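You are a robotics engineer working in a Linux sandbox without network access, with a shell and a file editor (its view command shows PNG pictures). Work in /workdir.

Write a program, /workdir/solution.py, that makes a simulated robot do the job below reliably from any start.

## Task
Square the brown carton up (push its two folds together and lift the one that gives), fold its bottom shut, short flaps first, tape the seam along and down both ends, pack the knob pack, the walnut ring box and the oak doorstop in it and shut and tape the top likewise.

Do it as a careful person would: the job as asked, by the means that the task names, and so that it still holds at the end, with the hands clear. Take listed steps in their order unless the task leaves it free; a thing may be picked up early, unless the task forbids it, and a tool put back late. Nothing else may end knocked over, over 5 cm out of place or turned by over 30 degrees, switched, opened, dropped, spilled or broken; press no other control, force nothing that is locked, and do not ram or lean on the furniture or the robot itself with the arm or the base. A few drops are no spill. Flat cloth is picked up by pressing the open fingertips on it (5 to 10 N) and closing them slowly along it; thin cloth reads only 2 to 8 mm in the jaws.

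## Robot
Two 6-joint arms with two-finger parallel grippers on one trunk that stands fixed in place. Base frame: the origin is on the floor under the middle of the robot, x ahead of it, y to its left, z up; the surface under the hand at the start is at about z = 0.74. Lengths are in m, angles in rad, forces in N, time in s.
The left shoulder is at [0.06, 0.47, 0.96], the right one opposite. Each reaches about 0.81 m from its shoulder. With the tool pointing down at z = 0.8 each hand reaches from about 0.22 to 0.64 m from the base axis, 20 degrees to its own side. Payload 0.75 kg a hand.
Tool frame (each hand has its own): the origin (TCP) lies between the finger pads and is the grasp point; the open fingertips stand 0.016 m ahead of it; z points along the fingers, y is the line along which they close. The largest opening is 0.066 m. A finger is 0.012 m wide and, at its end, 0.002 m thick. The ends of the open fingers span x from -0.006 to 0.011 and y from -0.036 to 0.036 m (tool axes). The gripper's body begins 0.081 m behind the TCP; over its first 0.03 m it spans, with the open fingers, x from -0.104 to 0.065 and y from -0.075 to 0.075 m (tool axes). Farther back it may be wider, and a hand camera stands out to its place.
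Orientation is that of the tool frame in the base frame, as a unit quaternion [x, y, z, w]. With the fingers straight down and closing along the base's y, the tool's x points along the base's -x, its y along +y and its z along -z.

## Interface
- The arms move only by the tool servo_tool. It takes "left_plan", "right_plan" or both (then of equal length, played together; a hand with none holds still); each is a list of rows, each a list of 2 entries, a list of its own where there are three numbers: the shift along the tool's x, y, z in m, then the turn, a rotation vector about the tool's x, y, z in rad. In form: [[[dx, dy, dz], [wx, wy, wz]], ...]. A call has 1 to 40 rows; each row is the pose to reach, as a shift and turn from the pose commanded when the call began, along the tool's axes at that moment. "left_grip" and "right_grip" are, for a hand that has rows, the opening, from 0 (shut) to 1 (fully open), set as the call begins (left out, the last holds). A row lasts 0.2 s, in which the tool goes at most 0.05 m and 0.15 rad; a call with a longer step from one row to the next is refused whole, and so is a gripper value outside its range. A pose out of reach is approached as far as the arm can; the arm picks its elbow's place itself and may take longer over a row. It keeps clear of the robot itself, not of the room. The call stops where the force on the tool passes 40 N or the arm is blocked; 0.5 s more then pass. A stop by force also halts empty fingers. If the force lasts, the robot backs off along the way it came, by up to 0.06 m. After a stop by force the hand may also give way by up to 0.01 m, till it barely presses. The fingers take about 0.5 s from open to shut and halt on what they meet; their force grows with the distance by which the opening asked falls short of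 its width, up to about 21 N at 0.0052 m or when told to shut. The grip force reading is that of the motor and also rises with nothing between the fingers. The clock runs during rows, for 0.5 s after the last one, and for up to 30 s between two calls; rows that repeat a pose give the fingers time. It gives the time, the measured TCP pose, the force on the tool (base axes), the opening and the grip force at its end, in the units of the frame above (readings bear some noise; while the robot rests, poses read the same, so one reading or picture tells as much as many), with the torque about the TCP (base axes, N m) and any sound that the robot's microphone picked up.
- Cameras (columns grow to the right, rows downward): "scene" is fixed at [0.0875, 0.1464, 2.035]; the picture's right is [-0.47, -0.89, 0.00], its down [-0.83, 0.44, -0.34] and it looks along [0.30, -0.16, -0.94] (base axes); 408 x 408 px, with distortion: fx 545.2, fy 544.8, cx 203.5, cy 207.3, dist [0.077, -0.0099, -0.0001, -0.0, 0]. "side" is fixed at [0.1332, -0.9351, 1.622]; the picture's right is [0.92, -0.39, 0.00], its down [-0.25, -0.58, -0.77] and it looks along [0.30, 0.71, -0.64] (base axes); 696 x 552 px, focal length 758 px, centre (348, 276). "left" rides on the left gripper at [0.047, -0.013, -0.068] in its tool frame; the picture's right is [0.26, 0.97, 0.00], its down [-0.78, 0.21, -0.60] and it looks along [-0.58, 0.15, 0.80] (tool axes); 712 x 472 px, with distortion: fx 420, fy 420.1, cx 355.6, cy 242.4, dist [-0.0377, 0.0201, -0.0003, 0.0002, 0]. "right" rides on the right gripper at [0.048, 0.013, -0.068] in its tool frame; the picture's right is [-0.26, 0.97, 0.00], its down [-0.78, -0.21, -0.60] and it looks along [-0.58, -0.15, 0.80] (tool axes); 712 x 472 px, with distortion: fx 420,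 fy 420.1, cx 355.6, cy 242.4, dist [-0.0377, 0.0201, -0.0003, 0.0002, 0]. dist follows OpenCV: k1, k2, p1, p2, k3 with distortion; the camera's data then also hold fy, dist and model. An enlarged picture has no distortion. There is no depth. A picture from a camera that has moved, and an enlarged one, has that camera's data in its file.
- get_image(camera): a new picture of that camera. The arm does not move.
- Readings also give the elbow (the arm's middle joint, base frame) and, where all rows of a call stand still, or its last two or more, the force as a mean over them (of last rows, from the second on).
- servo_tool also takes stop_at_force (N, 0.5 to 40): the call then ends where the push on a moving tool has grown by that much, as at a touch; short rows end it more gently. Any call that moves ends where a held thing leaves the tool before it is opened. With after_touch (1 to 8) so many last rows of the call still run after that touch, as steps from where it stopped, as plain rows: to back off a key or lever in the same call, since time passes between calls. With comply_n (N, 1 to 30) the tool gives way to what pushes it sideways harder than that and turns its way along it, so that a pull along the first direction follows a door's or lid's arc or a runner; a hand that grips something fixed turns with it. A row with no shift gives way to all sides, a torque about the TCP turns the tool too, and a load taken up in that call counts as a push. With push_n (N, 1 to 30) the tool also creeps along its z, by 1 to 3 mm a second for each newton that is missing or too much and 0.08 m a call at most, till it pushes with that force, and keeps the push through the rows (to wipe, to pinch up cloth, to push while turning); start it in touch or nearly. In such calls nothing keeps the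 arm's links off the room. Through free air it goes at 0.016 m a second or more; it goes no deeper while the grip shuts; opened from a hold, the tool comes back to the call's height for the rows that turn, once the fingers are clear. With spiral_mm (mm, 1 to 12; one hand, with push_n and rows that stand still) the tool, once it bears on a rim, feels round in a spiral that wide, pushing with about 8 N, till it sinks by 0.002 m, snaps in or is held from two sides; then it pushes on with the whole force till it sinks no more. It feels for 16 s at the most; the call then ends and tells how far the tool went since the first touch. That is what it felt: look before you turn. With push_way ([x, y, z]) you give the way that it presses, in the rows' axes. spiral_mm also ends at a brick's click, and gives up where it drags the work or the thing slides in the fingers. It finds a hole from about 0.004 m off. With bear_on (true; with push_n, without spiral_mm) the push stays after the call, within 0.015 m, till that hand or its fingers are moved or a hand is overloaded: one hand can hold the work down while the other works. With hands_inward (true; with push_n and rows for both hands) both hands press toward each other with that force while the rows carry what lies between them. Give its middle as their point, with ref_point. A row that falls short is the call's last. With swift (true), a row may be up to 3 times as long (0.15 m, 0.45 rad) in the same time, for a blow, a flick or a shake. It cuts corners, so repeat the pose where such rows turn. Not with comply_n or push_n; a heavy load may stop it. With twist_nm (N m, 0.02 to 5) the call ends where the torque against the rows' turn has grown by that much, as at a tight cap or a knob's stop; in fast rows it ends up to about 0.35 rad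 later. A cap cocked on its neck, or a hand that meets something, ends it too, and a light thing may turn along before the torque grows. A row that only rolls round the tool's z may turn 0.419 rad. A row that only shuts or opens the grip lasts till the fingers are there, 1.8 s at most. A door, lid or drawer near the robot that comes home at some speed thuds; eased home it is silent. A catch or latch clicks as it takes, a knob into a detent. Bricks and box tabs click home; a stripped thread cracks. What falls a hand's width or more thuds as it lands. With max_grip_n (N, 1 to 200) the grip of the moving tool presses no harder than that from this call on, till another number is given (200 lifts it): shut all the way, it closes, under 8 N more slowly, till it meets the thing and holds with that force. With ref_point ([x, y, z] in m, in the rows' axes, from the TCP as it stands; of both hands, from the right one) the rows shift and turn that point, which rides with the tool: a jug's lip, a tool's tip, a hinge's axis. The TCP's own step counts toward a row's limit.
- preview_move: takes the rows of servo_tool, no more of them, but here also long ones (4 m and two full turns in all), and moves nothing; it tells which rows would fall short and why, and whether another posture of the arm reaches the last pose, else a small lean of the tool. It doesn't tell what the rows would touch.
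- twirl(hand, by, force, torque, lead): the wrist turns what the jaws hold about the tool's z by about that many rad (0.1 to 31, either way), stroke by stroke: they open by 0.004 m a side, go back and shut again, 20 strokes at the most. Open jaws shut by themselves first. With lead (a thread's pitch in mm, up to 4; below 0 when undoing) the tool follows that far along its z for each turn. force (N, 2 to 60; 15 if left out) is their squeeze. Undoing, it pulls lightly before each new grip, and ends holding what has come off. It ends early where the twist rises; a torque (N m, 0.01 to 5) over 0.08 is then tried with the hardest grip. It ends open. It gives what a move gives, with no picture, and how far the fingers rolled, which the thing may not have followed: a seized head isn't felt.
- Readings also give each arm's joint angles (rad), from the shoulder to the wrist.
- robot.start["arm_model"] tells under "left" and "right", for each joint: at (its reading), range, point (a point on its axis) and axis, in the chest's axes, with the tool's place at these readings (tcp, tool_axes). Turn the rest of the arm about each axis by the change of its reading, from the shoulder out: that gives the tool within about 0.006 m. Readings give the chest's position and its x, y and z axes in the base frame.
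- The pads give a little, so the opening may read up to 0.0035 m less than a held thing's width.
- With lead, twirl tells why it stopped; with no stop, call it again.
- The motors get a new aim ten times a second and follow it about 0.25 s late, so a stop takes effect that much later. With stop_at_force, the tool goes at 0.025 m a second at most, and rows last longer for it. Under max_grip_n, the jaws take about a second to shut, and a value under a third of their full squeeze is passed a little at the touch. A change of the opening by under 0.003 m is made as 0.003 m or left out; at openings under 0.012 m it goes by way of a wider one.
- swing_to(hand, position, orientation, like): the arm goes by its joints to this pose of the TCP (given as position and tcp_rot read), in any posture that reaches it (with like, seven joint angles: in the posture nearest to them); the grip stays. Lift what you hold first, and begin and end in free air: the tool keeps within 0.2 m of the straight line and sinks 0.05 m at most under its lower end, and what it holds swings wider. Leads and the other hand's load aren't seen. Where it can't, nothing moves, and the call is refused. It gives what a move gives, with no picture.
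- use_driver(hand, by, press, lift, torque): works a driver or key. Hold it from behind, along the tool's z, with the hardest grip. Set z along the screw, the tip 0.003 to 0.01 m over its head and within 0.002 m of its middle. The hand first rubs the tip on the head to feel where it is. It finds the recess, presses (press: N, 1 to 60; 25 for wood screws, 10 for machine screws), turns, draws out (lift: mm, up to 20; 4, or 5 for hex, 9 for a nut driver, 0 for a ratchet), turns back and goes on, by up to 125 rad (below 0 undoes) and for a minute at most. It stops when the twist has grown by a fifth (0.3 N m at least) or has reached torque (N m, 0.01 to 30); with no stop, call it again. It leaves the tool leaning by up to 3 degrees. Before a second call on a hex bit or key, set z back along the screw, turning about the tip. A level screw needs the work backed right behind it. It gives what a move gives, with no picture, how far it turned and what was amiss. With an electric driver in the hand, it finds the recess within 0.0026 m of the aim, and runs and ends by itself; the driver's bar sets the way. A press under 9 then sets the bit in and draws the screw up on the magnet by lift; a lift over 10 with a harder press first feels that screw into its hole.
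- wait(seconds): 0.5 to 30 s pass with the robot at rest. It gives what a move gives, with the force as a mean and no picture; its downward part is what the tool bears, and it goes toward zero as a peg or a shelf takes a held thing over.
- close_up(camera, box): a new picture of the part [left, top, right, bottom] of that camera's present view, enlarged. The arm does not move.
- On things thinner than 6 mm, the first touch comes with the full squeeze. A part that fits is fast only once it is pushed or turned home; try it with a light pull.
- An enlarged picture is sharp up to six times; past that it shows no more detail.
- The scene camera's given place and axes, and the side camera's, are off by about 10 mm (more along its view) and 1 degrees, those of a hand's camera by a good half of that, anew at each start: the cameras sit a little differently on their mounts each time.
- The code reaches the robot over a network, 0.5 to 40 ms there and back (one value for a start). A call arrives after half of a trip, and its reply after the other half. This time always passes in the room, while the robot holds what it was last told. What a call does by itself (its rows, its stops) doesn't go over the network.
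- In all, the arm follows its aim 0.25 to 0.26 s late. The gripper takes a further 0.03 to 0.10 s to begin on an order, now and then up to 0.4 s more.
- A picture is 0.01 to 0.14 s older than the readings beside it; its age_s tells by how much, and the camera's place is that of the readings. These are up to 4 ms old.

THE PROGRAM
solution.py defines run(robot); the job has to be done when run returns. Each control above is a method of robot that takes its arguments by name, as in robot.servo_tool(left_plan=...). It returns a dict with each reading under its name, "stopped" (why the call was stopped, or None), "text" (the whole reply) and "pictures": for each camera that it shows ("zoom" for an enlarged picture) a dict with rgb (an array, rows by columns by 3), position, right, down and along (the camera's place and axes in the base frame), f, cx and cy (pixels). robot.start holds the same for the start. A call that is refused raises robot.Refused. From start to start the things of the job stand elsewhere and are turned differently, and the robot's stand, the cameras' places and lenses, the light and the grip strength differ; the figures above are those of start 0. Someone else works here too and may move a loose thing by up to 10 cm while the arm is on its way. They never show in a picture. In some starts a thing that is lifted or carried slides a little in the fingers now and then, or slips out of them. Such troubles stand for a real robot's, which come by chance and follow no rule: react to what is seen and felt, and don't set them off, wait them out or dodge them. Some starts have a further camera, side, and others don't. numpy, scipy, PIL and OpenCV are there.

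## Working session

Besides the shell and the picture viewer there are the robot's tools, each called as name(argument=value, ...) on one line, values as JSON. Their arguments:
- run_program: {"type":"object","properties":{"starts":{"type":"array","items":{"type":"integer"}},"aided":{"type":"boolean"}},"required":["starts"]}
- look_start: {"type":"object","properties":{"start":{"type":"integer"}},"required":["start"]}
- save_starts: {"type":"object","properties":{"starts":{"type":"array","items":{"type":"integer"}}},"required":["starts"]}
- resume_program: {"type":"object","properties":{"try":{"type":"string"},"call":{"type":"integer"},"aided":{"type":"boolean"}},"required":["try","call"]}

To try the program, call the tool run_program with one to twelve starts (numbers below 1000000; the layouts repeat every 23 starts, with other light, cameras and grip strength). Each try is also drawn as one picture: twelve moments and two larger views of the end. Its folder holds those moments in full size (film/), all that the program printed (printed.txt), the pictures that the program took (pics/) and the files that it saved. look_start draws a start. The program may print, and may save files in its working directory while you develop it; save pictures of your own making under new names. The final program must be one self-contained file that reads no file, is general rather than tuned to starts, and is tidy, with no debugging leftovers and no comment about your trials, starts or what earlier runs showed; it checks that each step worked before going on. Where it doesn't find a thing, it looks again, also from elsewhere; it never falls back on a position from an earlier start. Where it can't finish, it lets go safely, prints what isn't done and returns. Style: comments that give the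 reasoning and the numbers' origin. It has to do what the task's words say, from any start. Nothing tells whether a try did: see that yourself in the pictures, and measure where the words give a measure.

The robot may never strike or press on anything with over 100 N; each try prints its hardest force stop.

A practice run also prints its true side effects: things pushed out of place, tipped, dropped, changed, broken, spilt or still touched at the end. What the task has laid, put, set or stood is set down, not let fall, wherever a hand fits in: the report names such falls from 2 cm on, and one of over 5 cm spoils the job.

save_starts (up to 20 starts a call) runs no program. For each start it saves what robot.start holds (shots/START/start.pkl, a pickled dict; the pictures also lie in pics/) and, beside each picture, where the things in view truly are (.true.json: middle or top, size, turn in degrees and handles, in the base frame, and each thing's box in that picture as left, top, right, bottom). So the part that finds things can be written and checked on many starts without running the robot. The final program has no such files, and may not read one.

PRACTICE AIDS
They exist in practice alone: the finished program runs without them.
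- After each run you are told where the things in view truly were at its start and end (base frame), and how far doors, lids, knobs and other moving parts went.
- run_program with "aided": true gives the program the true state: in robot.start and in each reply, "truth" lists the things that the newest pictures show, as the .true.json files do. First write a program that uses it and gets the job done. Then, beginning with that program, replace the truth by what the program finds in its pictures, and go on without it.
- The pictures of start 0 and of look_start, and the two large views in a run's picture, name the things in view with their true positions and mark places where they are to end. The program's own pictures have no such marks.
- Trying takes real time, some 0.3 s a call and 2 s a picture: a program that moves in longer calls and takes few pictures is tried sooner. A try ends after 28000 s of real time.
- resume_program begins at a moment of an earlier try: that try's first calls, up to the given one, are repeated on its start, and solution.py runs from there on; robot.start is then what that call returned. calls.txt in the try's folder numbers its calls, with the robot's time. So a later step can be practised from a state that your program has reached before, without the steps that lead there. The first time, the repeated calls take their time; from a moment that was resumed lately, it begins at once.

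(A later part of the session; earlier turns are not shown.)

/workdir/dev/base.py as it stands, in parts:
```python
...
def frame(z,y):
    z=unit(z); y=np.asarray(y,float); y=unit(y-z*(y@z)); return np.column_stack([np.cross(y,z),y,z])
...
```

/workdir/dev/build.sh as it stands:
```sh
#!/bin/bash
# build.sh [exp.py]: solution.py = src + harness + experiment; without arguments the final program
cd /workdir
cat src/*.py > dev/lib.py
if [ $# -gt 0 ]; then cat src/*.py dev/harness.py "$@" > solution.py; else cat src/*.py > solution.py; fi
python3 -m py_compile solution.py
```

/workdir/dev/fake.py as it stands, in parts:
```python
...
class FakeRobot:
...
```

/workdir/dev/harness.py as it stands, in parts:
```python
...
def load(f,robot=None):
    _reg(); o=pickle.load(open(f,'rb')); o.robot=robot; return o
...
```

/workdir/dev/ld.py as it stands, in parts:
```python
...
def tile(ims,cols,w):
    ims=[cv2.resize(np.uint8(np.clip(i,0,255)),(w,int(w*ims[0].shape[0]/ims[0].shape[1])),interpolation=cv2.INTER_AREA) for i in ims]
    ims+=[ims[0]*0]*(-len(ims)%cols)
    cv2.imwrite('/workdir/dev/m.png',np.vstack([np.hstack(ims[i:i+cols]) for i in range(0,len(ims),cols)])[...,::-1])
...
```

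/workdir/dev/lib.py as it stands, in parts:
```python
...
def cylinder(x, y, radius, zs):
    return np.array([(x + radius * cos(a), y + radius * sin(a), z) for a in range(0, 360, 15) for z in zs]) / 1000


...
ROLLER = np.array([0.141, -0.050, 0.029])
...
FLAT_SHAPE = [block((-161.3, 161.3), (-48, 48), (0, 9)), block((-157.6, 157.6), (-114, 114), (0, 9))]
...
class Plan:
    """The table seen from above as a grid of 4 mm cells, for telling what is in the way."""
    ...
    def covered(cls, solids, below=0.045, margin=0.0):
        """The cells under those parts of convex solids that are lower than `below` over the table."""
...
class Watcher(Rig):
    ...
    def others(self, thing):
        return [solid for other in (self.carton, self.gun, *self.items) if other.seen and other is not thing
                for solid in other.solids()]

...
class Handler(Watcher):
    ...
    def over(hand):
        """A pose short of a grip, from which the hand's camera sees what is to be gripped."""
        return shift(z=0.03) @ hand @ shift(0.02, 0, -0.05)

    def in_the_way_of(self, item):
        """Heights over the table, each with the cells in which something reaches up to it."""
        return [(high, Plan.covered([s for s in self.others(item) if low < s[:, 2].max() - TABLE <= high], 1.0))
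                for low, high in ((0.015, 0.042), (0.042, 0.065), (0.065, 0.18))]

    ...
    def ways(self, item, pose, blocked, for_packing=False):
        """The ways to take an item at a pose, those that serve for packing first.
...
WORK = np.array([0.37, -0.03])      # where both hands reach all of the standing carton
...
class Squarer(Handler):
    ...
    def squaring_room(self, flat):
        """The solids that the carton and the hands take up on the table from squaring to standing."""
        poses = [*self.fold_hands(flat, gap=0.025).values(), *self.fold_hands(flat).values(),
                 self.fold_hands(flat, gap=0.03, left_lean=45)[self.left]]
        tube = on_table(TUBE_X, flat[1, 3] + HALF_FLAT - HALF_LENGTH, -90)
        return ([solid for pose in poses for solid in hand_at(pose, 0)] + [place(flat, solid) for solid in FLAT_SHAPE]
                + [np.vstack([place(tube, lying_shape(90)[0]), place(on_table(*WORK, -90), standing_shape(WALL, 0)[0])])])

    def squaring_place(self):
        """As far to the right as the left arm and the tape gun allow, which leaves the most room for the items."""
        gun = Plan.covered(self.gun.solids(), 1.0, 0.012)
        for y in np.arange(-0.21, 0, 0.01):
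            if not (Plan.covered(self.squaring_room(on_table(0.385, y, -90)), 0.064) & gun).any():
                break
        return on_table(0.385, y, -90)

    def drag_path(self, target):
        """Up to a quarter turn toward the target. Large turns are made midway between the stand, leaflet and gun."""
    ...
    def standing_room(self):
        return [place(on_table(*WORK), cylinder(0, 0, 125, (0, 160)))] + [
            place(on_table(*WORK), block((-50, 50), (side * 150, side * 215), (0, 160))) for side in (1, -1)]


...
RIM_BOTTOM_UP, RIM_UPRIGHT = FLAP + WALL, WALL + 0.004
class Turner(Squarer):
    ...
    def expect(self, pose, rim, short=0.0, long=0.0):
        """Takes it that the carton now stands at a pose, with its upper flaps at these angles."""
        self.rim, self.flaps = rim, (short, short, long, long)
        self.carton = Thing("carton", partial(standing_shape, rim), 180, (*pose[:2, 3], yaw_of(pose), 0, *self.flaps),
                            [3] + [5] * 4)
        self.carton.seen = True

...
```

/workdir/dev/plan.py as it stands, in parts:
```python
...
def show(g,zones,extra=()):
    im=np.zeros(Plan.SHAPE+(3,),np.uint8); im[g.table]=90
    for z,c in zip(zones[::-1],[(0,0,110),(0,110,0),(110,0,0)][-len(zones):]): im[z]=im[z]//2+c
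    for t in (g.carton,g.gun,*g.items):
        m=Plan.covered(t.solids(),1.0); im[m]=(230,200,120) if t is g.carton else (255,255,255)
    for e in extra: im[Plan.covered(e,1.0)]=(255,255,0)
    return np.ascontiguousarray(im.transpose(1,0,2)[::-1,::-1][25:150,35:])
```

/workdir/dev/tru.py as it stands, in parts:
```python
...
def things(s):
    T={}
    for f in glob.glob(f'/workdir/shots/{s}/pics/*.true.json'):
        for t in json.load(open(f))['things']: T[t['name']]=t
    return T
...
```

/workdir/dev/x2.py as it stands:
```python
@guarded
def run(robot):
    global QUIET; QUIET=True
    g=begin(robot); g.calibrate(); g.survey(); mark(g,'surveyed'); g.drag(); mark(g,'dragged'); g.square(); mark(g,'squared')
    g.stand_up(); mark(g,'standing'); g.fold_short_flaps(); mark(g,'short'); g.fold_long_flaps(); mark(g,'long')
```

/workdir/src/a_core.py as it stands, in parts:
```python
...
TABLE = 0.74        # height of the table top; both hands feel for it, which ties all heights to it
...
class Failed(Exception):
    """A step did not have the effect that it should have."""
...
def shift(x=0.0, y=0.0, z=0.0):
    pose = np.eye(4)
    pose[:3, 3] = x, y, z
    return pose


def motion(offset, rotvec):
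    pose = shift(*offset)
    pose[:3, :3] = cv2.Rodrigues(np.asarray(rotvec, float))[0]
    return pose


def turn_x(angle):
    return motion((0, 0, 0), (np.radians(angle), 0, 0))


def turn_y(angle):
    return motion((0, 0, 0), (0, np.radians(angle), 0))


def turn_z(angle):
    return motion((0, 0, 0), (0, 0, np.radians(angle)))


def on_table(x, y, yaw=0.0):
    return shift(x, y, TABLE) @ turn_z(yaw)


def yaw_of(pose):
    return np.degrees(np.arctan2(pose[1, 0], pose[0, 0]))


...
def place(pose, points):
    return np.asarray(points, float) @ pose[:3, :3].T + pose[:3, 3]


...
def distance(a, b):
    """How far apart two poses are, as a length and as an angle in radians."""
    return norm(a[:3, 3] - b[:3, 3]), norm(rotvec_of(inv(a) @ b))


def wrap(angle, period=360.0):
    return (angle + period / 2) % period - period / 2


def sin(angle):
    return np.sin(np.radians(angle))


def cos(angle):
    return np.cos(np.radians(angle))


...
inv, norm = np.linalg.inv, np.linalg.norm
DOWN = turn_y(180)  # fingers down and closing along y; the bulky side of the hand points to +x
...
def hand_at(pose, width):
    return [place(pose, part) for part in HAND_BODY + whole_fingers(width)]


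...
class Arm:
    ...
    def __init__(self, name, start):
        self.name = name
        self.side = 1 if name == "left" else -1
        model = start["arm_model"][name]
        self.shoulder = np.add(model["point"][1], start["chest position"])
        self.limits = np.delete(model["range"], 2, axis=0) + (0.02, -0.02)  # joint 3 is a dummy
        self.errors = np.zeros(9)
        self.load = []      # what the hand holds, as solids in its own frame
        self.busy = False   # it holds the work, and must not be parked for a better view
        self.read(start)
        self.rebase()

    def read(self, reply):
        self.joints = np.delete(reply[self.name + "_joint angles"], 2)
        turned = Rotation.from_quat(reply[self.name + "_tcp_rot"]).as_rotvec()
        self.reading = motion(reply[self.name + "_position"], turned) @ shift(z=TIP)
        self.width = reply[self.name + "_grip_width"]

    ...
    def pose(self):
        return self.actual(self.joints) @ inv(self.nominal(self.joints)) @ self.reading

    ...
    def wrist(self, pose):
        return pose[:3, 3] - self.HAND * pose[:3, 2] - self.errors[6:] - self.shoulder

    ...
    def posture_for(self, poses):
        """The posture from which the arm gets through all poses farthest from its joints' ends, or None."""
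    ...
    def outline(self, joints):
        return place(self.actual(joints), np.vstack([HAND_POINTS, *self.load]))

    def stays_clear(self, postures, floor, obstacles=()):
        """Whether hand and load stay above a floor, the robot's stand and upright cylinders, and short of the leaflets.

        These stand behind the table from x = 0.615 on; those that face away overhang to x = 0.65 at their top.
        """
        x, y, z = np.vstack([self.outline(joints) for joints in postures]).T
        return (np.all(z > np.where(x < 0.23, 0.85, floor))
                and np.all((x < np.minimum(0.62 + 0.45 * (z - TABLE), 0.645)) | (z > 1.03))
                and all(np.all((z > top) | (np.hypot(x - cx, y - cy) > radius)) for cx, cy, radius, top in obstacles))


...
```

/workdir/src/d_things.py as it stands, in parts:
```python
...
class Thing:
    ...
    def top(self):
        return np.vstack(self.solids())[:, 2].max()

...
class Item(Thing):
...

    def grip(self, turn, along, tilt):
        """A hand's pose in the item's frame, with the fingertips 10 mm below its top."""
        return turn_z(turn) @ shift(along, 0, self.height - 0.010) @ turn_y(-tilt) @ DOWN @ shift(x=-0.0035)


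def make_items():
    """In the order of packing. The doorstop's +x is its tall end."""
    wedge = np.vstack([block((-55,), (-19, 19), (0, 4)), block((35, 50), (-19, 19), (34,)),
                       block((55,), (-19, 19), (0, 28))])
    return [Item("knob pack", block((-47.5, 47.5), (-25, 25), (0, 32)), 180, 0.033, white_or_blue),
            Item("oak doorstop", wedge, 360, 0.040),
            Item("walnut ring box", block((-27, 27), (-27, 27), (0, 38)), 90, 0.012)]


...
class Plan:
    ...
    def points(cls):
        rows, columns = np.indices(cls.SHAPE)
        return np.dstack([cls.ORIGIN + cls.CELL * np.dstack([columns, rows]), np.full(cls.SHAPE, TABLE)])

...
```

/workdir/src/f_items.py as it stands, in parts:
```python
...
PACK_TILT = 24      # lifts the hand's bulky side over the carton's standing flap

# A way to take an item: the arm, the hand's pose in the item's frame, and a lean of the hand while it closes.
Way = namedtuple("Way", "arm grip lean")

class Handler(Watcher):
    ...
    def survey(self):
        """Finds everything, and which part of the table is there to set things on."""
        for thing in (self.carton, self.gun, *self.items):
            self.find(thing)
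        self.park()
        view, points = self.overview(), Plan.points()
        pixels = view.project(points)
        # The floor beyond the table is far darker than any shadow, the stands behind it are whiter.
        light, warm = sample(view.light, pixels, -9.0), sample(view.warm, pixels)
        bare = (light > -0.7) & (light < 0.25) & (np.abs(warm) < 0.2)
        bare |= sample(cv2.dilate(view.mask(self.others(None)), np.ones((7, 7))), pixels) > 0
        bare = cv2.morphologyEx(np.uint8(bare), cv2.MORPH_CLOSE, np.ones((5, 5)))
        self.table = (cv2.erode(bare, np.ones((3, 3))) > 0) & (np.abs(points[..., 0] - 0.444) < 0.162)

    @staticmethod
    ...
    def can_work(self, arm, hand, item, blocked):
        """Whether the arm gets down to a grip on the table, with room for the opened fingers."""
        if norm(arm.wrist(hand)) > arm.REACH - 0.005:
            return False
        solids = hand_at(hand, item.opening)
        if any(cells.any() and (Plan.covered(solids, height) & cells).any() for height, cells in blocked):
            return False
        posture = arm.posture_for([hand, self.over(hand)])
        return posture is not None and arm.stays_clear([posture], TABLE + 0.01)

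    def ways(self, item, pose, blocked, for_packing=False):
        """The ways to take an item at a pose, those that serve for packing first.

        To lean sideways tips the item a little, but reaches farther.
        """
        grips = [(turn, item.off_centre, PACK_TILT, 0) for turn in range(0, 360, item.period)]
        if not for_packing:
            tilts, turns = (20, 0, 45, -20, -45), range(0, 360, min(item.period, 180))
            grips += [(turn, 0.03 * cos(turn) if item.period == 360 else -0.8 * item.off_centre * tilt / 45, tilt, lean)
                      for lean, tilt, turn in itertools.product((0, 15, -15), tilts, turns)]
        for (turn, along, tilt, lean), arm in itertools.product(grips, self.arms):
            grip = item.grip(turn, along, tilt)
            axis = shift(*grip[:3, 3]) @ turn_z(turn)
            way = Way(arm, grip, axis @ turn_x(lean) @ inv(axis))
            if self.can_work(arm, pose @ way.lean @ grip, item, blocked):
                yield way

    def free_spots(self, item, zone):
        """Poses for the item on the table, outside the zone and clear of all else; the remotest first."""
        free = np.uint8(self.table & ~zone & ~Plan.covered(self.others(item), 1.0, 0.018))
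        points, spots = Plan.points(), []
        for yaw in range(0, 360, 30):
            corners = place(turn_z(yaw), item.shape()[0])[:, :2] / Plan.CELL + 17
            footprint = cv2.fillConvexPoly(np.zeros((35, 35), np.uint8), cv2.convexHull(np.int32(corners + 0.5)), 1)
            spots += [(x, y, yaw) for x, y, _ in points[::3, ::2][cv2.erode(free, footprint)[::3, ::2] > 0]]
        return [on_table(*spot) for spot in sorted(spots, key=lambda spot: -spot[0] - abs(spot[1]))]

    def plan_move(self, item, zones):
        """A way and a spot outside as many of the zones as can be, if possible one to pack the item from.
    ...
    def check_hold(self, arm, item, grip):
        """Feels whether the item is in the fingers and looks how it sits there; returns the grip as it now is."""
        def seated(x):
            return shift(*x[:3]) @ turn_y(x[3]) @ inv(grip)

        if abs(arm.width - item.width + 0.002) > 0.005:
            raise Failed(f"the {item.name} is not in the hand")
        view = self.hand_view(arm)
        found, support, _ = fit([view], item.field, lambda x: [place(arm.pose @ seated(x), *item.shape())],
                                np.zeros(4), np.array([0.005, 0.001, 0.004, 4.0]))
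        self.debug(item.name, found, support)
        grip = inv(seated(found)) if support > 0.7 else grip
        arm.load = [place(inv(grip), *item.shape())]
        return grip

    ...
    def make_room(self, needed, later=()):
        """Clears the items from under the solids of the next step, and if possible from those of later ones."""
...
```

```bash
cd /workdir; cat dev/plan.py dev/ld.py dev/fake.py dev/tab.py dev/sees.py dev/pr.sh; ls runs | tail -8; ls runs/074_start13; cat runs/074_start13/printed.txt; nproc; free -g
```

```text
import sys; sys.path.insert(0,'/workdir/dev')
from ld import *
def show(g,zones,extra=()):
    im=np.zeros(Plan.SHAPE+(3,),np.uint8); im[g.table]=90
    for z,c in zip(zones[::-1],[(0,0,110),(0,110,0),(110,0,0)][-len(zones):]): im[z]=im[z]//2+c
    for t in (g.carton,g.gun,*g.items):
        m=Plan.covered(t.solids(),1.0); im[m]=(230,200,120) if t is g.carton else (255,255,255)
    for e in extra: im[Plan.covered(e,1.0)]=(255,255,0)
    return np.ascontiguousarray(im.transpose(1,0,2)[::-1,::-1][25:150,35:])
import sys,pickle,glob,time; sys.path.insert(0,'/workdir/dev')
import lib; from lib import *
sys.modules['<run_path>']=lib
np.set_printoptions(precision=3, suppress=True, linewidth=200)
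def load(p): return pickle.load(open(sorted(glob.glob('/workdir/runs/'+p))[-1],'rb'))
def tile(ims,cols,w):
    ims=[cv2.resize(np.uint8(np.clip(i,0,255)),(w,int(w*ims[0].shape[0]/ims[0].shape[1])),interpolation=cv2.INTER_AREA) for i in ims]
    ims+=[ims[0]*0]*(-len(ims)%cols)
    cv2.imwrite('/workdir/dev/m.png',np.vstack([np.hstack(ims[i:i+cols]) for i in range(0,len(ims),cols)])[...,::-1])
def draw(view,solids,found=(),k=1,col=(0,255,0),im=None):
    im=cv2.resize(view.rgb,None,fx=k,fy=k,interpolation=cv2.INTER_CUBIC).clip(0,255).astype(np.uint8) if im is None else im
    for s in solids: cv2.polylines(im,[cv2.convexHull(np.int32(((view.project(s)+.5)*k-.5)*16))],True,col,1,cv2.LINE_AA,4)
    for p in found: cv2.circle(im,tuple(np.int32((p+.5)*k)),1,(255,0,0),-1)
    return im
import json
def picture(path):
    path=sorted(glob.glob('/workdir/runs/'+path))[-1]
    d=json.load(open(path[:-4]+'.json')); d['rgb']=cv2.imread(path)[...,::-1]; return d
import sys; sys.path.insert(0,'/workdir/dev')
from ld import *
from tru import things
class FakeRobot:
    def __init__(s,n): s.start=pickle.load(open(f'/workdir/shots/{n}/start.pkl','rb'))
def ortho(view,cell=0.004):
    P=Plan.points(); return sample(view.rgb,view.project(P),0.0)
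if __name__=='__main__':
    ims=[]
    for n in range(23):
        g=Job(FakeRobot(n)); im=ortho(g.scene).astype(np.uint8)
        im=np.ascontiguousarray(im.transpose(1,0,2)[::-1,::-1])[10:165,15:]
        im=np.ascontiguousarray(im)
        for y in (0.15,0.2,0.25,0.3): c=int(299-(y+0.7)/0.004)-15; cv2.line(im,(c,0),(c,8),(255,0,0))
        cv2.putText(im,str(n),(250,20),0,0.6,(255,255,0),1); ims.append(im)
    tile(ims,4,380)
import sys; sys.path.insert(0,'/workdir/dev')
from tru import *
import numpy as np
for s in range(23):
    T=things(s)
    d=pickle.load(open(f'/workdir/shots/{s}/start.pkl','rb'))
    def f(n):
        t=T.get(n)
        if not t: return '-'.ljust(19)
        c=t.get('centre',t.get('top'))
        return f"{c[0]:.2f},{c[1]:+.2f},{t['yaw']:+4.0f}".ljust(19)
    print(f'{s:2d}','S' if 'side' in d['pictures'] else ' ',f('brown carton'),f('red tape gun'),f('knob pack'),f('walnut ring box'),f('oak doorstop'),f('carton leaflet'))
import sys,glob,cv2,numpy as np
# sees.py runglob cols width pattern...
d=sorted(glob.glob('/workdir/runs/'+sys.argv[1]))[-1]; cols,w=int(sys.argv[2]),int(sys.argv[3])
fs=[f for p in sys.argv[4:] for f in sorted(glob.glob(d+'/'+p))]
ims=[cv2.imread(f) for f in fs]
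h=max(int(w*i.shape[0]/i.shape[1]) for i in ims)
out=[]
for f,i in zip(fs,ims):
    r=cv2.resize(i,(w,int(w*i.shape[0]/i.shape[1])),interpolation=cv2.INTER_AREA); c=np.zeros((h,w,3),np.uint8); c[:len(r)]=r
    cv2.putText(c,f.split('/')[-1][:14],(3,h-6),0,0.45,(0,255,255),1); out.append(c)
out+=[out[0]*0]*(-len(out)%cols)
cv2.imwrite('/workdir/dev/m.png',np.vstack([np.hstack(out[i:i+cols]) for i in range(0,len(out),cols)]))
print(len(fs))
#!/bin/bash
# pr.sh [n]: printed text of the last n runs
cd /workdir/runs; for d in $(ls | tail -${1:-1}); do echo "## $d"; cut -c1-${3:-170} $d/printed.txt | tail -${2:-200}; done
070_start13
071_start13
071_start16
071_start6
071_start8
072_start13
073_start13
074_start13
at_66.pkl
calls.txt
film
film.png
pics
printed.txt
see_052_0.jpg
see_054_0.jpg
see_059_0.jpg
see_061_0.jpg
see_063_0.jpg
see_065_0.jpg
see_067_0.jpg
see_069_0.jpg
see_071_0.jpg
see_072_0.jpg
see_073_0.jpg
see_074_0.jpg
see_078_0.jpg
see_096_0.jpg
see_097_0.jpg
see_098_0.jpg
see_099_0.jpg
see_101_0.jpg
see_126_0.jpg
see_127_0.jpg
see_128_0.jpg
see_129_0.jpg
solution.py
52 see carton [ 388 -154] [-90] 0.78 1.00 | ([0.39, -0.09], -90.0)
54 see tape g [ 439 -417] [-58] 0.61 0.91 | 
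59 see tape g [ 430 -460] [11] 0.76 1.00 | ([0.434, -0.461], 10.0)
== surveyed 66
87 car ('walnut ring box', array([-0.0029,  0.0012,  0.0002,  0.2453]), np.float64(0.9499999999999998)) ([0.39, -0.09, 0.742], -90.0, 0) wall 2.0 bb=0 fb=0 lb=0 bt=0 ft=0 lt=0
     l [379. 206. 830.] lag [4. 2. 7.] w 0.053     r [ 210. -598. 1025.] lag [ 2. -1.  4.] w 0.066
90 car ('walnut ring box', array([ 0.0002,  0.0006,  0.0001, -0.0648]), np.float64(0.875)) ([0.39, -0.09, 0.742], -90.0, 0) wall 2.0 fb=0 lb=0 ft=0 lt=0
     l [555. 241. 824.] lag [ 7. -3. 12.] w 0.053     r [ 210. -598. 1025.] lag [ 2. -1.  4.] w 0.066
112 car ('oak doorstop', array([ 0.0009,  0.0001, -0.0014, -0.0856]), np.float64(1.0)) ([0.39, -0.09, 0.742], -90.0, 0) wall 2.0 bb=0 fb=0 lb=0 bt=0 ft=0 lt=0
     l [465. 121. 832.] lag [-2. -6.  3.] w 0.037     r [ 210. -598. 1025.] lag [ 2. -2.  4.] w 0.066
116 car ('oak doorstop', array([-0.0014,  0.0012,  0.001 ,  1.1856]), np.float64(1.0)) ([0.39, -0.09, 0.742], -90.0, 0) wall 2.0 fb=0 lb=0 bt=0 ft=0 lt=0
     l [486. 193. 823.] lag [ 6. -4. 11.] w 0.037     r [ 210. -598. 1025.] lag [ 2. -2.  4.] w 0.066
line 1031, in pick
line 900, in close_in
line 1026, in plan
line 1057, in <lambda>
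line 1006, in plan_move
<run_path>.Failed: there is no room for the knob pack
2
               total        used        free      shared  buff/cache   available
Mem:               3           0           3           0           0           3
Swap:              0           0           0
```

```bash
cd /workdir; python3 dev/tab.py; python3 dev/fake.py; cat dev/tru.py
```

```text
 0 S 0.39,-0.11,  -2     0.46,-0.46, +14     0.33,+0.20,-173     0.60,+0.18,-127     0.39,+0.10, +30     0.75,-0.15, -90    
 1 S 0.46,-0.09,-110     -                   0.57,+0.14, +24     0.36,+0.08, +71     0.40,+0.20,-154     -                  
 2 S 0.35,-0.09, -94     -                   0.53,+0.06,  +8     0.40,+0.08, -30     0.36,+0.20,+122     -                  
 3 S 0.50,-0.12,-101     0.47,-0.42,  +6     0.50,+0.04, -12     0.31,+0.14, -36     0.47,+0.19,+162     -                  
 4 S 0.47,-0.10,-105     0.46,-0.46, +14     0.43,+0.09,+160     0.31,-0.01, -89     0.51,+0.17,  +7     0.75,-0.16, -92    
 5 S 0.41,-0.12,-118     0.42,-0.41, +10     0.56,+0.19,-176     0.39,+0.21, -65     0.45,+0.09, +39     0.73,-0.16, -93    
 6 S 0.32,-0.14,-101     0.41,-0.54, +15     0.52,-0.07, -52     0.36,+0.03,+142     0.49,+0.10,-169     0.71,-0.25, -90    
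 7 S 0.39,-0.14, -90     -                   0.46,+0.03,+169     0.33,+0.15,  -8     0.48,+0.12,-165     -                  
 8 S 0.35,-0.22, -78     0.43,-0.50, +10     0.55,-0.03, -77     0.55,+0.09,-135     0.37,+0.05,+115     0.70,-0.26, -89    
 9 S -                   0.47,-0.54, +11     0.42,-0.04, +14     0.40,+0.05, -91     0.50,+0.09,+129     -                  
10 S 0.46,-0.19, -74     0.46,-0.49,  +5     0.52,+0.02,+136     0.33,-0.01,  +9     0.46,+0.12,+167     0.74,-0.21, -90    
11 S 0.41,-0.07, -68     -                   0.60,+0.12, -99     0.35,+0.15,+140     0.47,+0.14,  -4     -                  
12 S 0.41,-0.15, -78     -                   0.49,+0.05,+176     0.55,+0.13, -49     0.34,+0.13,+179     -                  
13 S 0.39,-0.09, -90     0.43,-0.46, +10     0.55,+0.01, +97     0.39,+0.18, +20     0.47,+0.12, +88     0.72,-0.15, -90    
14 S 0.42,-0.13, -81     0.50,-0.44, +15     0.61,+0.05, -90     0.37,+0.04, -61     0.47,+0.19,+178     0.82,-0.15, -90    
15 S 0.47,-0.12,-103     0.47,-0.44, +18     0.57,+0.12, +60     0.32,+0.05,  +0     0.48,+0.12, -94     -                  
16 S 0.39,-0.19, -90     -                   0.43,-0.01, -11     0.33,-0.05, +31     0.31,+0.07, +31     -                  
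17 S 0.41,-0.17, -92     0.47,-0.48,  +1     0.59,-0.14,+108     0.31,+0.08,+121     0.50,+0.01,-101     0.75,-0.25, -89    
18 S 0.34,-0.10, -21     0.42,-0.37,  +3     0.43,+0.05,+142     0.32,+0.13, +68     0.47,+0.22, -31     0.71,-0.09, -87    
19 S 0.47,-0.13,-105     -                   0.50,+0.05,-122     0.59,+0.17,+112     0.45,+0.17,  -4     -                  
20 S 0.44,-0.14, -90     -                   0.61,-0.05,+121     0.32,+0.12, +63     0.55,+0.15,+141     -                  
21 S 0.36,-0.20,-110     -                   0.38,-0.03, +15     0.32,+0.09, -55     0.51,+0.03,-110     -                  
22 S 0.39,-0.12, -98     -                   0.55,+0.02,  +0     0.58,+0.19,-159     0.37,+0.10, -85     -                  
import json,glob,pickle
def things(s):
    T={}
    for f in glob.glob(f'/workdir/shots/{s}/pics/*.true.json'):
        for t in json.load(open(f))['things']: T[t['name']]=t
    return T
if __name__=='__main__':
    for s in range(23):
        T=things(s)
        d=pickle.load(open(f'/workdir/shots/{s}/start.pkl','rb'))
        print(s,list(d['pictures']), d['chest position'], d['arm_model']['left']['point'][1], d['pictures']['scene']['position'], d['pictures']['scene']['rgb'].shape)
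        for n,t in T.items():
            if 'flap' in n or 'wall' in n: continue
            print('    ',n,t.get('centre',t.get('top')),t.get('size'),t.get('yaw'),t.get('handles',''))
```

View /workdir/dev/m.png

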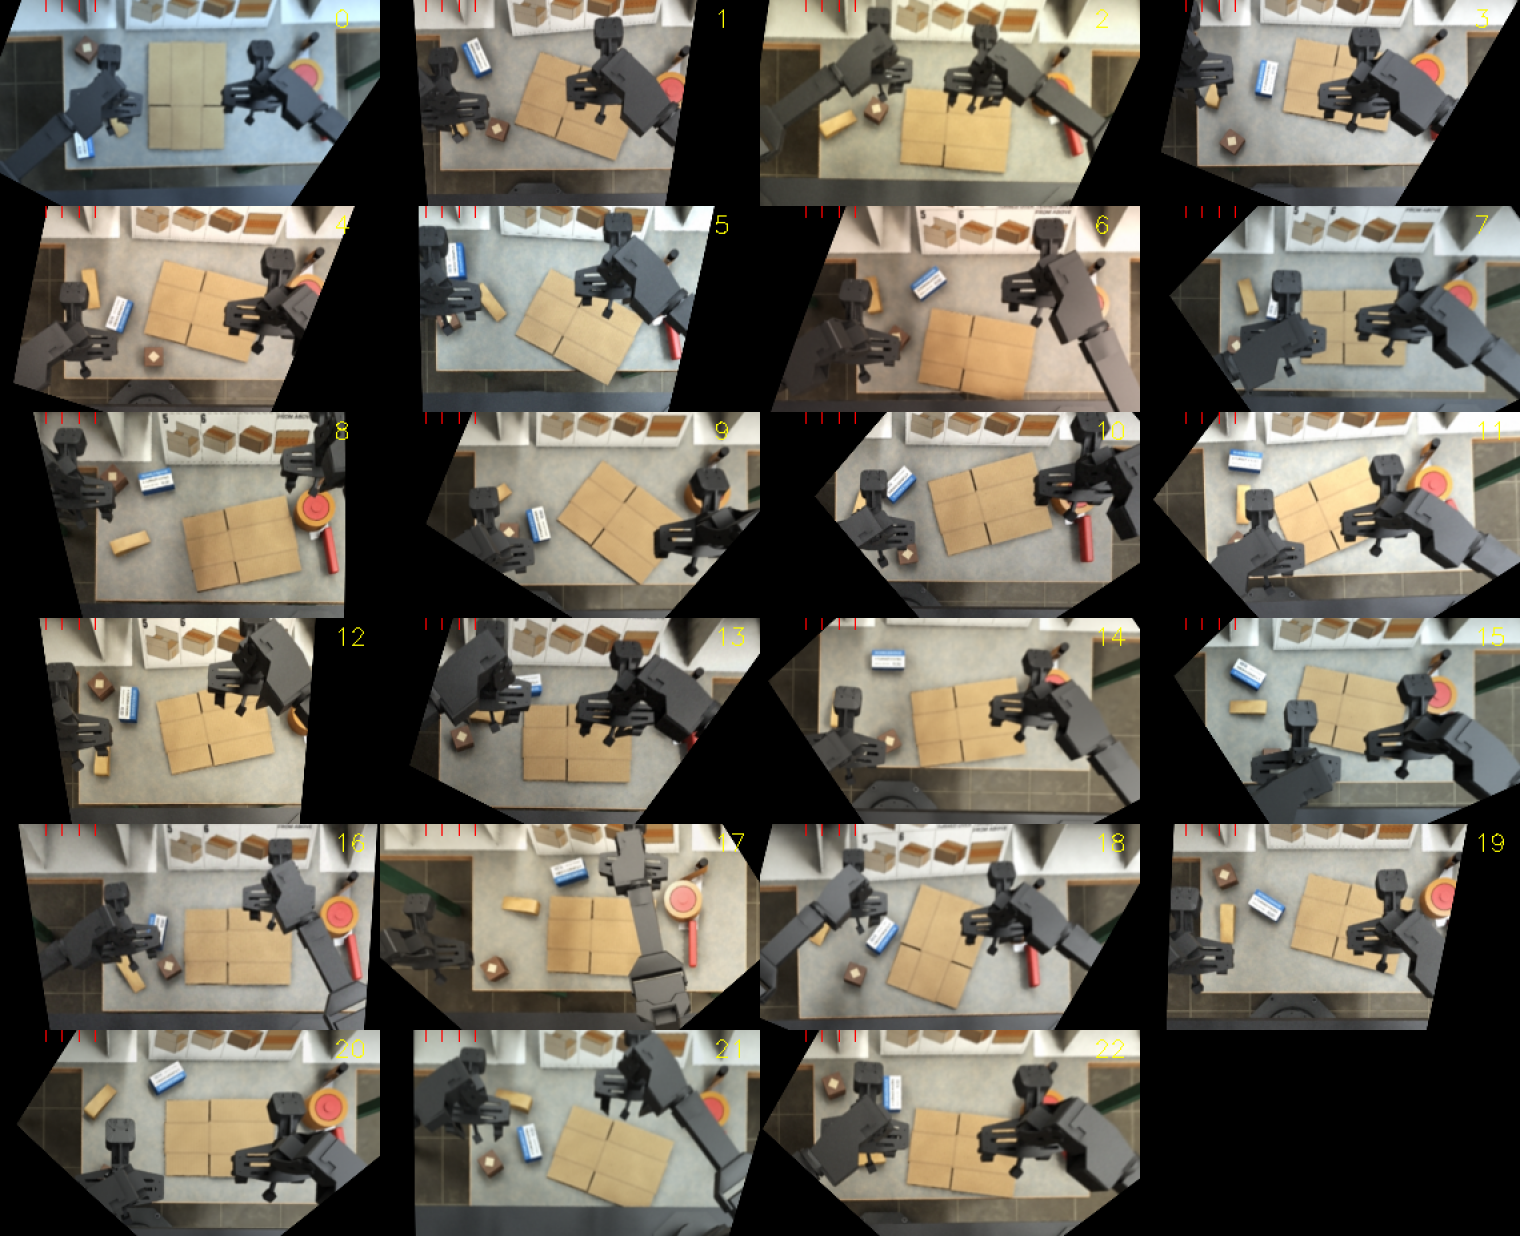

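```bash
cd /workdir; dev/build.sh dev/x2.py; cat > dev/p1.py <<'E'
from plan import *
g=load('074_start13/at_66.pkl')
g.carton.state[2]=wrap(g.carton.state[2]+90,180)-90
target=g.squaring_place(); print(target[:3,3], g.carton.state,[i.state for i in g.items])
path=g.drag_path(target)
needed=[place(pose, solid) for pose in path for solid in FLAT_SHAPE] + g.squaring_room(target); later=g.standing_room()
zones=[Plan.covered(s,margin=0.016) for s in (needed,later)]
ims=[show(g,zones)]
g.items[2].state[:2]=0.567,0.211; g.items[1].state[:2]=0.495,0.186
ims.append(show(g,zones))
k=g.items[0]; b=g.in_the_way_of(k)
for w in g.ways(k,k.pose,b): print(w.arm.name,(k.pose@w.lean@w.grip)[:3,2].round(2))
tile(ims,1,900)
E
cd dev; python3 p1.py
```

```text
[ 0.385 -0.09   0.74 ] [  0.388  -0.154 -89.773] [array([  0.548,   0.006, -82.649]), array([ 0.464,  0.118, 87.886]), array([ 0.39 ,  0.184, 19.96 ])]
```

View /workdir/dev/m.png

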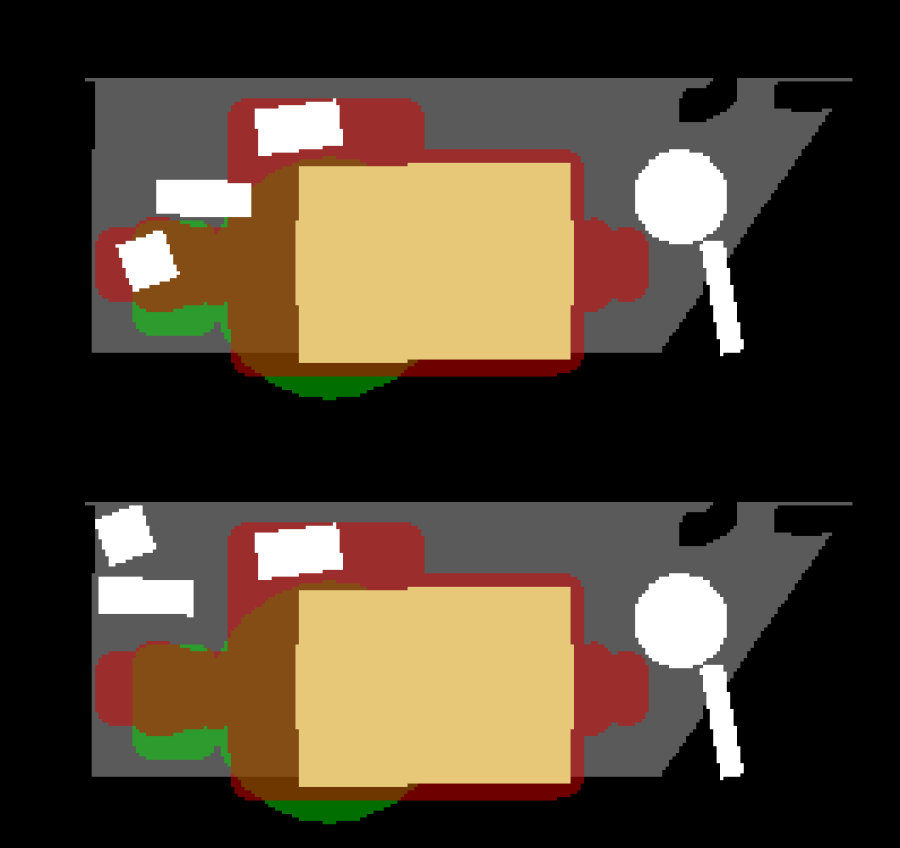

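```bash
cd /workdir/dev; cat > p2.py <<'E'
from plan import *
g=load('074_start13/at_66.pkl')
g.items[2].state[:2]=0.567,0.211; g.items[1].state[:2]=0.495,0.186
item=g.items[0]; b=g.in_the_way_of(item); pose=item.pose
for arm in g.arms:
  print(arm.name,arm.limits.T)
  for lean,tilt,turn in itertools.product((0,15,-15),(45,-45,20,-20,60,-60),(0,180)):
    grip=item.grip(turn,-0.8*item.off_centre*tilt/45,tilt); axis=shift(*grip[:3,3])@turn_z(turn)
    hand=pose@axis@turn_x(lean)@inv(axis)@grip
    r=norm(arm.wrist(hand))
    if r>arm.REACH-0.005: continue
    solids=hand_at(hand,item.opening)
    bl=any(cells.any() and (Plan.covered(solids, height) & cells).any() for height, cells in b)
    p=arm.posture_for([hand,g.over(hand)])
    print(lean,tilt,turn,'r %.3f %.3f'%(r,norm(arm.wrist(g.over(hand)))),bl,p,p is not None and arm.stays_clear([p],TABLE+0.01), p is not None and (arm.outline(p)[:,2].min().round(3),arm.outline(p)[:,0].max().round(3)))
E
python3 p2.py
```

```text
left [[-3.034 -1.795  0.055 -3.034 -1.813 -3.034]
 [ 3.034  1.202  3.087  3.034  2.179  3.034]]
0 45 0 r 0.549 0.517 True [ 0.557  1.02   1.071  0.957  0.721 -1.506] True (np.float64(0.757), np.float64(0.617))
0 -45 180 r 0.546 0.532 True [0.55  1.02  1.092 0.975 0.714 1.606] True (np.float64(0.751), np.float64(0.617))
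0 60 0 r 0.528 0.494 True [ 0.492  1.033  1.223 -1.662 -0.802  1.107] True (np.float64(0.753), np.float64(0.613))
0 -60 180 r 0.527 0.500 True [0.486 1.042 1.229 1.492 0.774 1.085] False (np.float64(0.707), np.float64(0.613))
15 45 0 r 0.519 0.481 True [ 0.605  0.933  1.278  1.15   0.442 -1.877] False (np.float64(0.748), np.float64(0.597))
15 -45 180 r 0.578 0.574 True [0.507 1.164 0.808 0.919 1.01  1.884] False (np.float64(0.746), np.float64(0.637))
15 20 0 r 0.576 0.546 False [ 0.742  1.064  0.827  0.051  0.802 -0.758] False (np.float64(0.75), np.float64(0.597))
15 60 0 r 0.506 0.469 True [ 0.524  0.98   1.359 -1.417 -0.679  0.657] False (np.float64(0.746), np.float64(0.601))
15 -60 180 r 0.550 0.534 True [0.456 1.124 1.06  1.352 0.935 1.454] False (np.float64(0.703), np.float64(0.628))
-15 45 0 r 0.580 0.555 False [ 0.514  1.169  0.78   0.909  1.019 -1.232] False (np.float64(0.748), np.float64(0.638))
-15 -45 180 r 0.517 0.491 True [0.598 0.934 1.296 1.186 0.44  1.22 ] False (np.float64(0.746), np.float64(0.597))
-15 -20 180 r 0.571 0.569 False [0.735 1.043 0.878 0.057 0.772 2.371] False (np.float64(0.75), np.float64(0.596))
-15 60 0 r 0.551 0.520 True [ 0.462  1.116  1.054  1.344  0.934 -1.669] False (np.float64(0.746), np.float64(0.628))
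-15 -60 180 r 0.505 0.468 True [0.519 0.99  1.365 1.739 0.654 0.634] False (np.float64(0.703), np.float64(0.6))
right [[-3.034 -1.795  0.055 -3.034 -1.813 -3.034]
 [ 3.034  1.202  3.087  3.034  2.179  3.034]]
0 60 180 r 0.585 0.565 False None False False
0 -60 0 r 0.585 0.567 False None False False
15 -45 0 r 0.558 0.536 False [0.552 1.073 0.994 0.979 0.756 1.227] False (np.float64(0.746), np.float64(0.625))
15 -60 0 r 0.559 0.530 False [0.473 1.155 0.986 1.339 0.916 0.885] False (np.float64(0.703), np.float64(0.633))
-15 45 180 r 0.560 0.534 False [ 0.56   1.07   0.98   0.965  0.759 -1.89 ] False (np.float64(0.748), np.float64(0.624))
-15 60 180 r 0.559 0.537 False [ 0.479  1.145  0.985 -1.809 -0.91   0.901] False (np.float64(0.746), np.float64(0.633))
```

```bash
cd /workdir/dev; cat > lay.py <<'E'
from fake import *
LEFT=[.244,.256,.30,.265,.241,.24,.15,.256,.145,.21,.187,.24,.20,.256,.25,.24,.145,.16,.316,.277,.196,.166,.286]
def layout(n,cls=Job):
    g=cls(FakeRobot(n)); T=things(n)
    def st(t): c=t.get('centre',t.get('top')); return np.array([c[0],c[1],t['yaw']],float)
    for it in g.items: it.state=st(T[it.name]); it.seen=True
    g.gun.state=st(T['red tape gun']) if 'red tape gun' in T else np.array([.46,LEFT[n]-.70,12.]); g.gun.seen=True
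    c=st(T['brown carton']) if 'brown carton' in T else np.array([.44,-.17,-128.])
    c[:2]+=0.064*np.array([cos(c[2]),sin(c[2])]); g.carton.state=c; g.carton.seen=True
    g.leaf=st(T['carton leaflet']) if 'carton leaflet' in T else None
    return g
if __name__=='__main__':
  for n in range(23):
    g=layout(n)
    print(n,[round(np.vstack(t.solids())[:,0].max(),3) for t in (g.carton,*g.items)],round(place(g.gun.pose,ROLLER)[0]+.0125,3),g.leaf is not None and round(g.leaf[0]-.085,3), g.leaf is not None and things(n)['carton leaflet']['size'])
E
python3 lay.py | sed 's/np.float64//g'
```

```text
0 [(0.618), (0.375), (0.45), (0.634)] 0.616 0.669 [0.42, 0.193, 0.265]
1 [(0.596), (0.625), (0.453), (0.396)] 0.621 False False
2 [(0.472), (0.584), (0.403), (0.432)] 0.621 False False
3 [(0.629), (0.552), (0.531), (0.352)] 0.625 False False
4 [(0.6), (0.487), (0.567), (0.34)] 0.619 0.666 [0.42, 0.193, 0.265]
5 [(0.553), (0.612), (0.501), (0.427)] 0.584 0.65 [0.42, 0.193, 0.265]
6 [(0.451), (0.566), (0.546), (0.396)] 0.577 0.621 [0.42, 0.193, 0.265]
7 [(0.504), (0.509), (0.539), (0.357)] 0.621 False False
8 [(0.511), (0.583), (0.407), (0.59)] 0.586 0.619 [0.42, 0.193, 0.265]
9 [(0.587), (0.475), (0.552), (0.425)] 0.635 False False
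10 [(0.626), (0.576), (0.517), (0.356)] 0.614 0.657 [0.42, 0.193, 0.265]
11 [(0.602), (0.628), (0.523), (0.387)] 0.621 False False
12 [(0.573), (0.54), (0.391), (0.583)] 0.621 False False
13 [(0.504), (0.581), (0.487), (0.428)] 0.594 0.634 [0.42, 0.193, 0.265]
14 [(0.571), (0.637), (0.523), (0.41)] 0.66 0.734 [0.42, 0.193, 0.265]
15 [(0.607), (0.617), (0.499), (0.349)] 0.628 False False
16 [(0.504), (0.481), (0.364), (0.362)] 0.621 False False
17 [(0.529), (0.631), (0.527), (0.345)] 0.622 0.665 [0.42, 0.193, 0.265]
18 [(0.589), (0.486), (0.526), (0.355)] 0.579 0.625 [0.42, 0.193, 0.265]
19 [(0.601), (0.547), (0.506), (0.621)] 0.621 False False
20 [(0.554), (0.658), (0.601), (0.359)] 0.621 False False
21 [(0.496), (0.429), (0.542), (0.354)] 0.621 False False
22 [(0.516), (0.598), (0.392), (0.611)] 0.621 False False
```

```bash
cd /workdir; python3 - <<'E'
import re
def sub(f,a,b):
    s=open(f).read(); assert s.count(a)==1,(f,a,s.count(a)); open(f,'w').write(s.replace(a,b))
open('/workdir/dev/ed.py','w').write('''def sub(f,a,b):
    f='/workdir/src/'+f; s=open(f).read(); assert s.count(a)==1,(f,a,s.count(a)); open(f,'w').write(s.replace(a,b))
def between(f,a,b,new):
    f='/workdir/src/'+f; s=open(f).read(); assert s.count(a)==1,(f,a,s.count(a)); i=s.index(a); j=s.index(b,i) if b else len(s); open(f,'w').write(s[:i]+new+s[j:])
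''')
import sys; sys.path.insert(0,'dev')
from ed import *
sub('a_core.py','''        self.busy = False   # it holds the work, and must not be parked for a better view
''','''        self.busy = False   # it holds the work, and must not be parked for a better view
        self.far = 0.615    # the leaflets' stands begin here at the nearest
''')
between('a_core.py','''        """Whether hand and load stay above a floor''','''                and all(np.all((z > top)''','''        """Whether hand and load stay above a floor, the robot's stand and upright cylinders, and short of the leaflets.

        Those that face the robot lean back; those that face away overhang to 35 mm behind their foot.
        """
        x, y, z = np.vstack([self.outline(joints) for joints in postures]).T
        return (np.all(z > np.where(x < 0.23, 0.85, floor))
                and np.all((x < self.far + np.minimum(0.005 + 0.45 * (z - TABLE), 0.03)) | (z > 1.03))
''')
between('d_things.py','    def grip(self, turn','def make_items','''    def grip(self, turn, along, tilt, lean=0):
        """A hand's pose in the item's frame, with the fingertips at least 7 mm below its top."""
        tips = shift(along, 0, self.height - (0.013 if lean else 0.010))
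        return turn_z(turn) @ tips @ turn_x(lean) @ turn_y(-tilt) @ DOWN @ shift(x=-0.0035)


''')
sub('f_items.py','''# A way to take an item: the arm, the hand's pose in the item's frame, and a lean of the hand while it closes.
Way = namedtuple("Way", "arm grip lean")''','''# A way to take an item: the arm, and the hand's pose in the item's frame.
Way = namedtuple("Way", "arm grip")''')
sub('f_items.py','''        self.table = (cv2.erode(bare, np.ones((3, 3))) > 0) & (np.abs(points[..., 0] - 0.444) < 0.162)
''','''        # The things have been laid out well clear of the stands.
        self.left.far = self.right.far = far = max(self.left.far, np.vstack(self.others(None))[:, 0].max() + 0.025)
        self.table = (cv2.erode(bare, np.ones((3, 3))) > 0) & (points[..., 0] > 0.282) & (points[..., 0] < far - 0.009)
''')
sub('f_items.py','arm.stays_clear([posture], TABLE + 0.01)','arm.stays_clear([posture], TABLE + 0.003)')
between('f_items.py','''        To lean sideways tips''','    def free_spots','''        A hand that tilts along the item, or leans a little across it, reaches farther.
        """
        grips = [item.grip(turn, item.off_centre, PACK_TILT) for turn in range(0, 360, item.period)]
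        if not for_packing:
            tilts, turns = (20, 0, 45, -20, -45), range(0, 360, min(item.period, 180))
            for lean, tilt, turn in itertools.product((0, 15, -15), tilts, turns):
                along = 0.03 * cos(turn) if item.period == 360 else -0.8 * item.off_centre * tilt / 45
                grips.append(item.grip(turn, along, tilt, lean))
        return (Way(arm, grip) for grip, arm in itertools.product(grips, self.arms)
                if self.can_work(arm, pose @ grip, item, blocked))

''')
sub('f_items.py','''            return shift(*x[:3]) @ turn_y(x[3]) @ inv(grip)''','''            return shift(*x[:3]) @ inv(grip) @ turn_y(x[3]) @ turn_x(x[4])''')
E
grep -n "lean" src/f_items.py
```

```text
53:        A hand that tilts along the item, or leans a little across it, reaches farther.
58:            for lean, tilt, turn in itertools.product((0, 15, -15), tilts, turns):
60:                grips.append(item.grip(turn, along, tilt, lean))
118:            hand = item.pose @ way.lean @ way.grip
123:        (arm, grip, lean), target = chosen
124:        hand = item.pose @ lean @ grip
```

```bash
cd /workdir; python3 - <<'E'
import sys; sys.path.insert(0,'dev')
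from ed import *
sub('f_items.py','''            return shift(*x[:3]) @ inv(grip) @ turn_y(x[3]) @ turn_x(x[4])''','''            return motion(x[:3], x[3:]) @ inv(grip)''')
sub('f_items.py','np.zeros(4), np.array([0.005, 0.001, 0.004, 4.0]))','np.zeros(6), np.array([0.005, 0.001, 0.004, 0.02, 0.07, 0.02]))')
sub('f_items.py','hand = item.pose @ way.lean @ way.grip','hand = item.pose @ way.grip')
sub('f_items.py','''        (arm, grip, lean), target = chosen
        hand = item.pose @ lean @ grip''','''        (arm, grip), target = chosen
        hand = item.pose @ grip''')
E
dev/build.sh dev/x2.py; cd dev; cat > sim.py <<'E'
from lay import *
from plan import show
class Sim(Job):
    def find(s,t): pass
    def find_flat(s): pass
    def succeeds(s,step,*a):
        try: step(*a); return True
        except Failed as e: s.log.append('!'+a[0].name[:4]); return False
    def set_aside(s,item,zones):
        t=time.time(); way,spot=s.plan_move(item,zones); h=item.pose@way.grip
        item.state=np.r_[spot[:2,3],yaw_of(spot)]
        s.log.append('%s/%s%s(%.2f,%.2f)%.0fs'%(item.name[:4],way.arm.name[0],'*' if abs(h[2,1])>.1 else '',*spot[:2,3],time.time()-t))
def simulate(n,seed=None):
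    g=layout(n,Sim); g.log=[]; P=Plan.points()
    if seed is not None:
        r=np.random.default_rng(seed); it=g.items[r.integers(3)]; s0=it.state.copy()
        for _ in range(100):
            it.state=s0+np.r_[r.uniform(-.07,.07,2),r.uniform(-30,30)]; c=np.vstack(it.solids())
            if not (Plan.covered(it.solids())&Plan.covered(g.others(it),1,.01)).any() and c[:,0].min()>.28 and c[:,0].max()<.62 and c[:,1].max()<LEFT[n]: break
        else: it.state=s0
    far=max(.615,np.vstack(g.others(None))[:,0].max()+.025); g.left.far=g.right.far=far
    g.table=(P[...,0]>.282)&(P[...,0]<far-.009)&(P[...,1]<LEFT[n]-.004)&(P[...,1]>LEFT[n]-.8)&~Plan.covered([place(g.gun.pose,cylinder(141,-50,25,(0,50)))],1)
    ims=[]
    try:
        for _ in range(5):
            target=g.squaring_place(); path=g.drag_path(target)
            needed=[place(pose, solid) for pose in path for solid in FLAT_SHAPE] + g.squaring_room(target)
            zones=[Plan.covered(s,margin=0.016) for s in (needed,g.standing_room())]
            if not ims: ims.append(show(g,zones))
            g.make_room(needed,g.standing_room()); ims[1:]=[show(g,zones)]
            g.carton.state[:]=*path[-1][:2,3],yaw_of(path[-1])
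            if np.all(np.less(distance(g.carton.pose, target), (0.012, 0.08))): break
        g.log.append('|'); g.expect(on_table(*WORK,-90),RIM_BOTTOM_UP); g.make_room(g.standing_room()); g.log.append('|')
        g.expect(on_table(*WORK,0),RIM_UPRIGHT)
        for item in list(g.items):
            for _ in range(3):
                if any(g.ways(item,item.pose,g.in_the_way_of(item),for_packing=True)): break
                g.set_aside(item,[False&g.table])
            else: raise Failed('pack '+item.name)
            g.items.remove(item)
    except Failed as e: g.log.append('FAIL '+str(e))
    print(n,'y%.2f'%target[1,3],' '.join(g.log),flush=True)
    return (ims+ims)[:2]
if __name__=='__main__':
    ns=list(map(int,sys.argv[1:])) or range(23)
    from multiprocessing import Pool
    tile(sum(Pool(2).map(simulate,ns,1),[]),6,260)
E
time python3 sim.py
```

```text
0 y-0.15 knob/l(0.49,0.21)0s oak /r*(0.57,-0.53)0s | |
1 y-0.13 oak /l(0.56,0.22)0s waln/r*(0.57,-0.51)0s | |
2 y-0.09 oak /l(0.53,0.27)1s waln/r(0.56,-0.47)0s knob/l*(0.56,0.18)0s | |
3 y-0.11 oak /l(0.57,0.24)0s waln/r*(0.57,-0.50)0s knob/l(0.60,0.14)0s | |
4 y-0.15 knob/l(0.55,0.09)0s waln/r(0.58,-0.52)0s | |
6 y-0.16 oak /l*(0.52,0.12)1s waln/r(0.56,-0.62)1s knob/r*(0.56,-0.47)0s | |
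7 y-0.13 waln/r*(0.56,-0.51)0s oak /l(0.53,0.22)0s knob/r*(0.56,-0.32)0s | |
8 y-0.13 oak /r(0.54,-0.63)0s knob/r*(0.41,-0.63)0s | |
9 y-0.21 waln/r*(0.56,-0.44)0s knob/l(0.56,0.15)0s | | oak /l*(0.56,0.14)1s
5 y-0.04 waln/l(0.32,0.06)3s oak /r(0.55,-0.53)0s waln/r(0.44,-0.53)0s | | knob/l(0.56,0.20)1s
11 y-0.15 waln/r*(0.60,-0.41)0s oak /l(0.52,0.21)0s | | knob/l*(0.57,0.14)0s
10 y-0.17 oak /l(0.56,0.15)0s knob/l(0.55,0.07)0s waln/r(0.56,-0.58)0s | |
13 y-0.10 waln/l(0.56,0.21)1s oak /l(0.49,0.19)0s knob/r*(0.56,-0.36)0s | |
12 y-0.19 oak /l(0.34,-0.00)0s knob/l(0.45,0.14)0s oak /r(0.55,-0.58)0s | knob/l*(0.56,-0.08)1s | FAIL there is no room for the knob pack
14 y-0.14 oak /l(0.58,0.22)0s waln/r(0.61,-0.52)0s | | knob/l*(0.59,0.13)0s
16 y-0.21 oak /r(0.56,-0.42)0s knob/l(0.54,0.12)0s waln/r(0.56,-0.62)0s | |
15 y-0.13 oak /l(0.51,0.21)0s waln/r(0.59,-0.53)1s | | knob/l*(0.58,0.12)0s
17 y-0.17 waln/r(0.60,-0.60)0s oak /r(0.50,-0.62)0s knob/r*(0.60,-0.39)0s | |
19 y-0.11 oak /l(0.55,0.25)0s knob/l*(0.51,0.15)0s | |
18 y-0.01 oak /l(0.53,0.28)0s waln/r(0.52,-0.45)0s knob/r*(0.42,-0.46)0s | | knob/r*(0.56,-0.30)0s
21 y-0.21 waln/r(0.56,-0.59)0s oak /r(0.56,-0.42)0s knob/l(0.54,0.13)0s | |
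22 y-0.10 oak /r(0.58,-0.32)0s knob/l(0.50,0.24)0s | |
20 y-0.19 waln/r*(0.57,-0.57)0s knob/l*(0.54,0.06)0s | | oak /l*(0.55,0.16)3s
real	0m14.637s
user	0m26.654s
sys	0m0.147s
```

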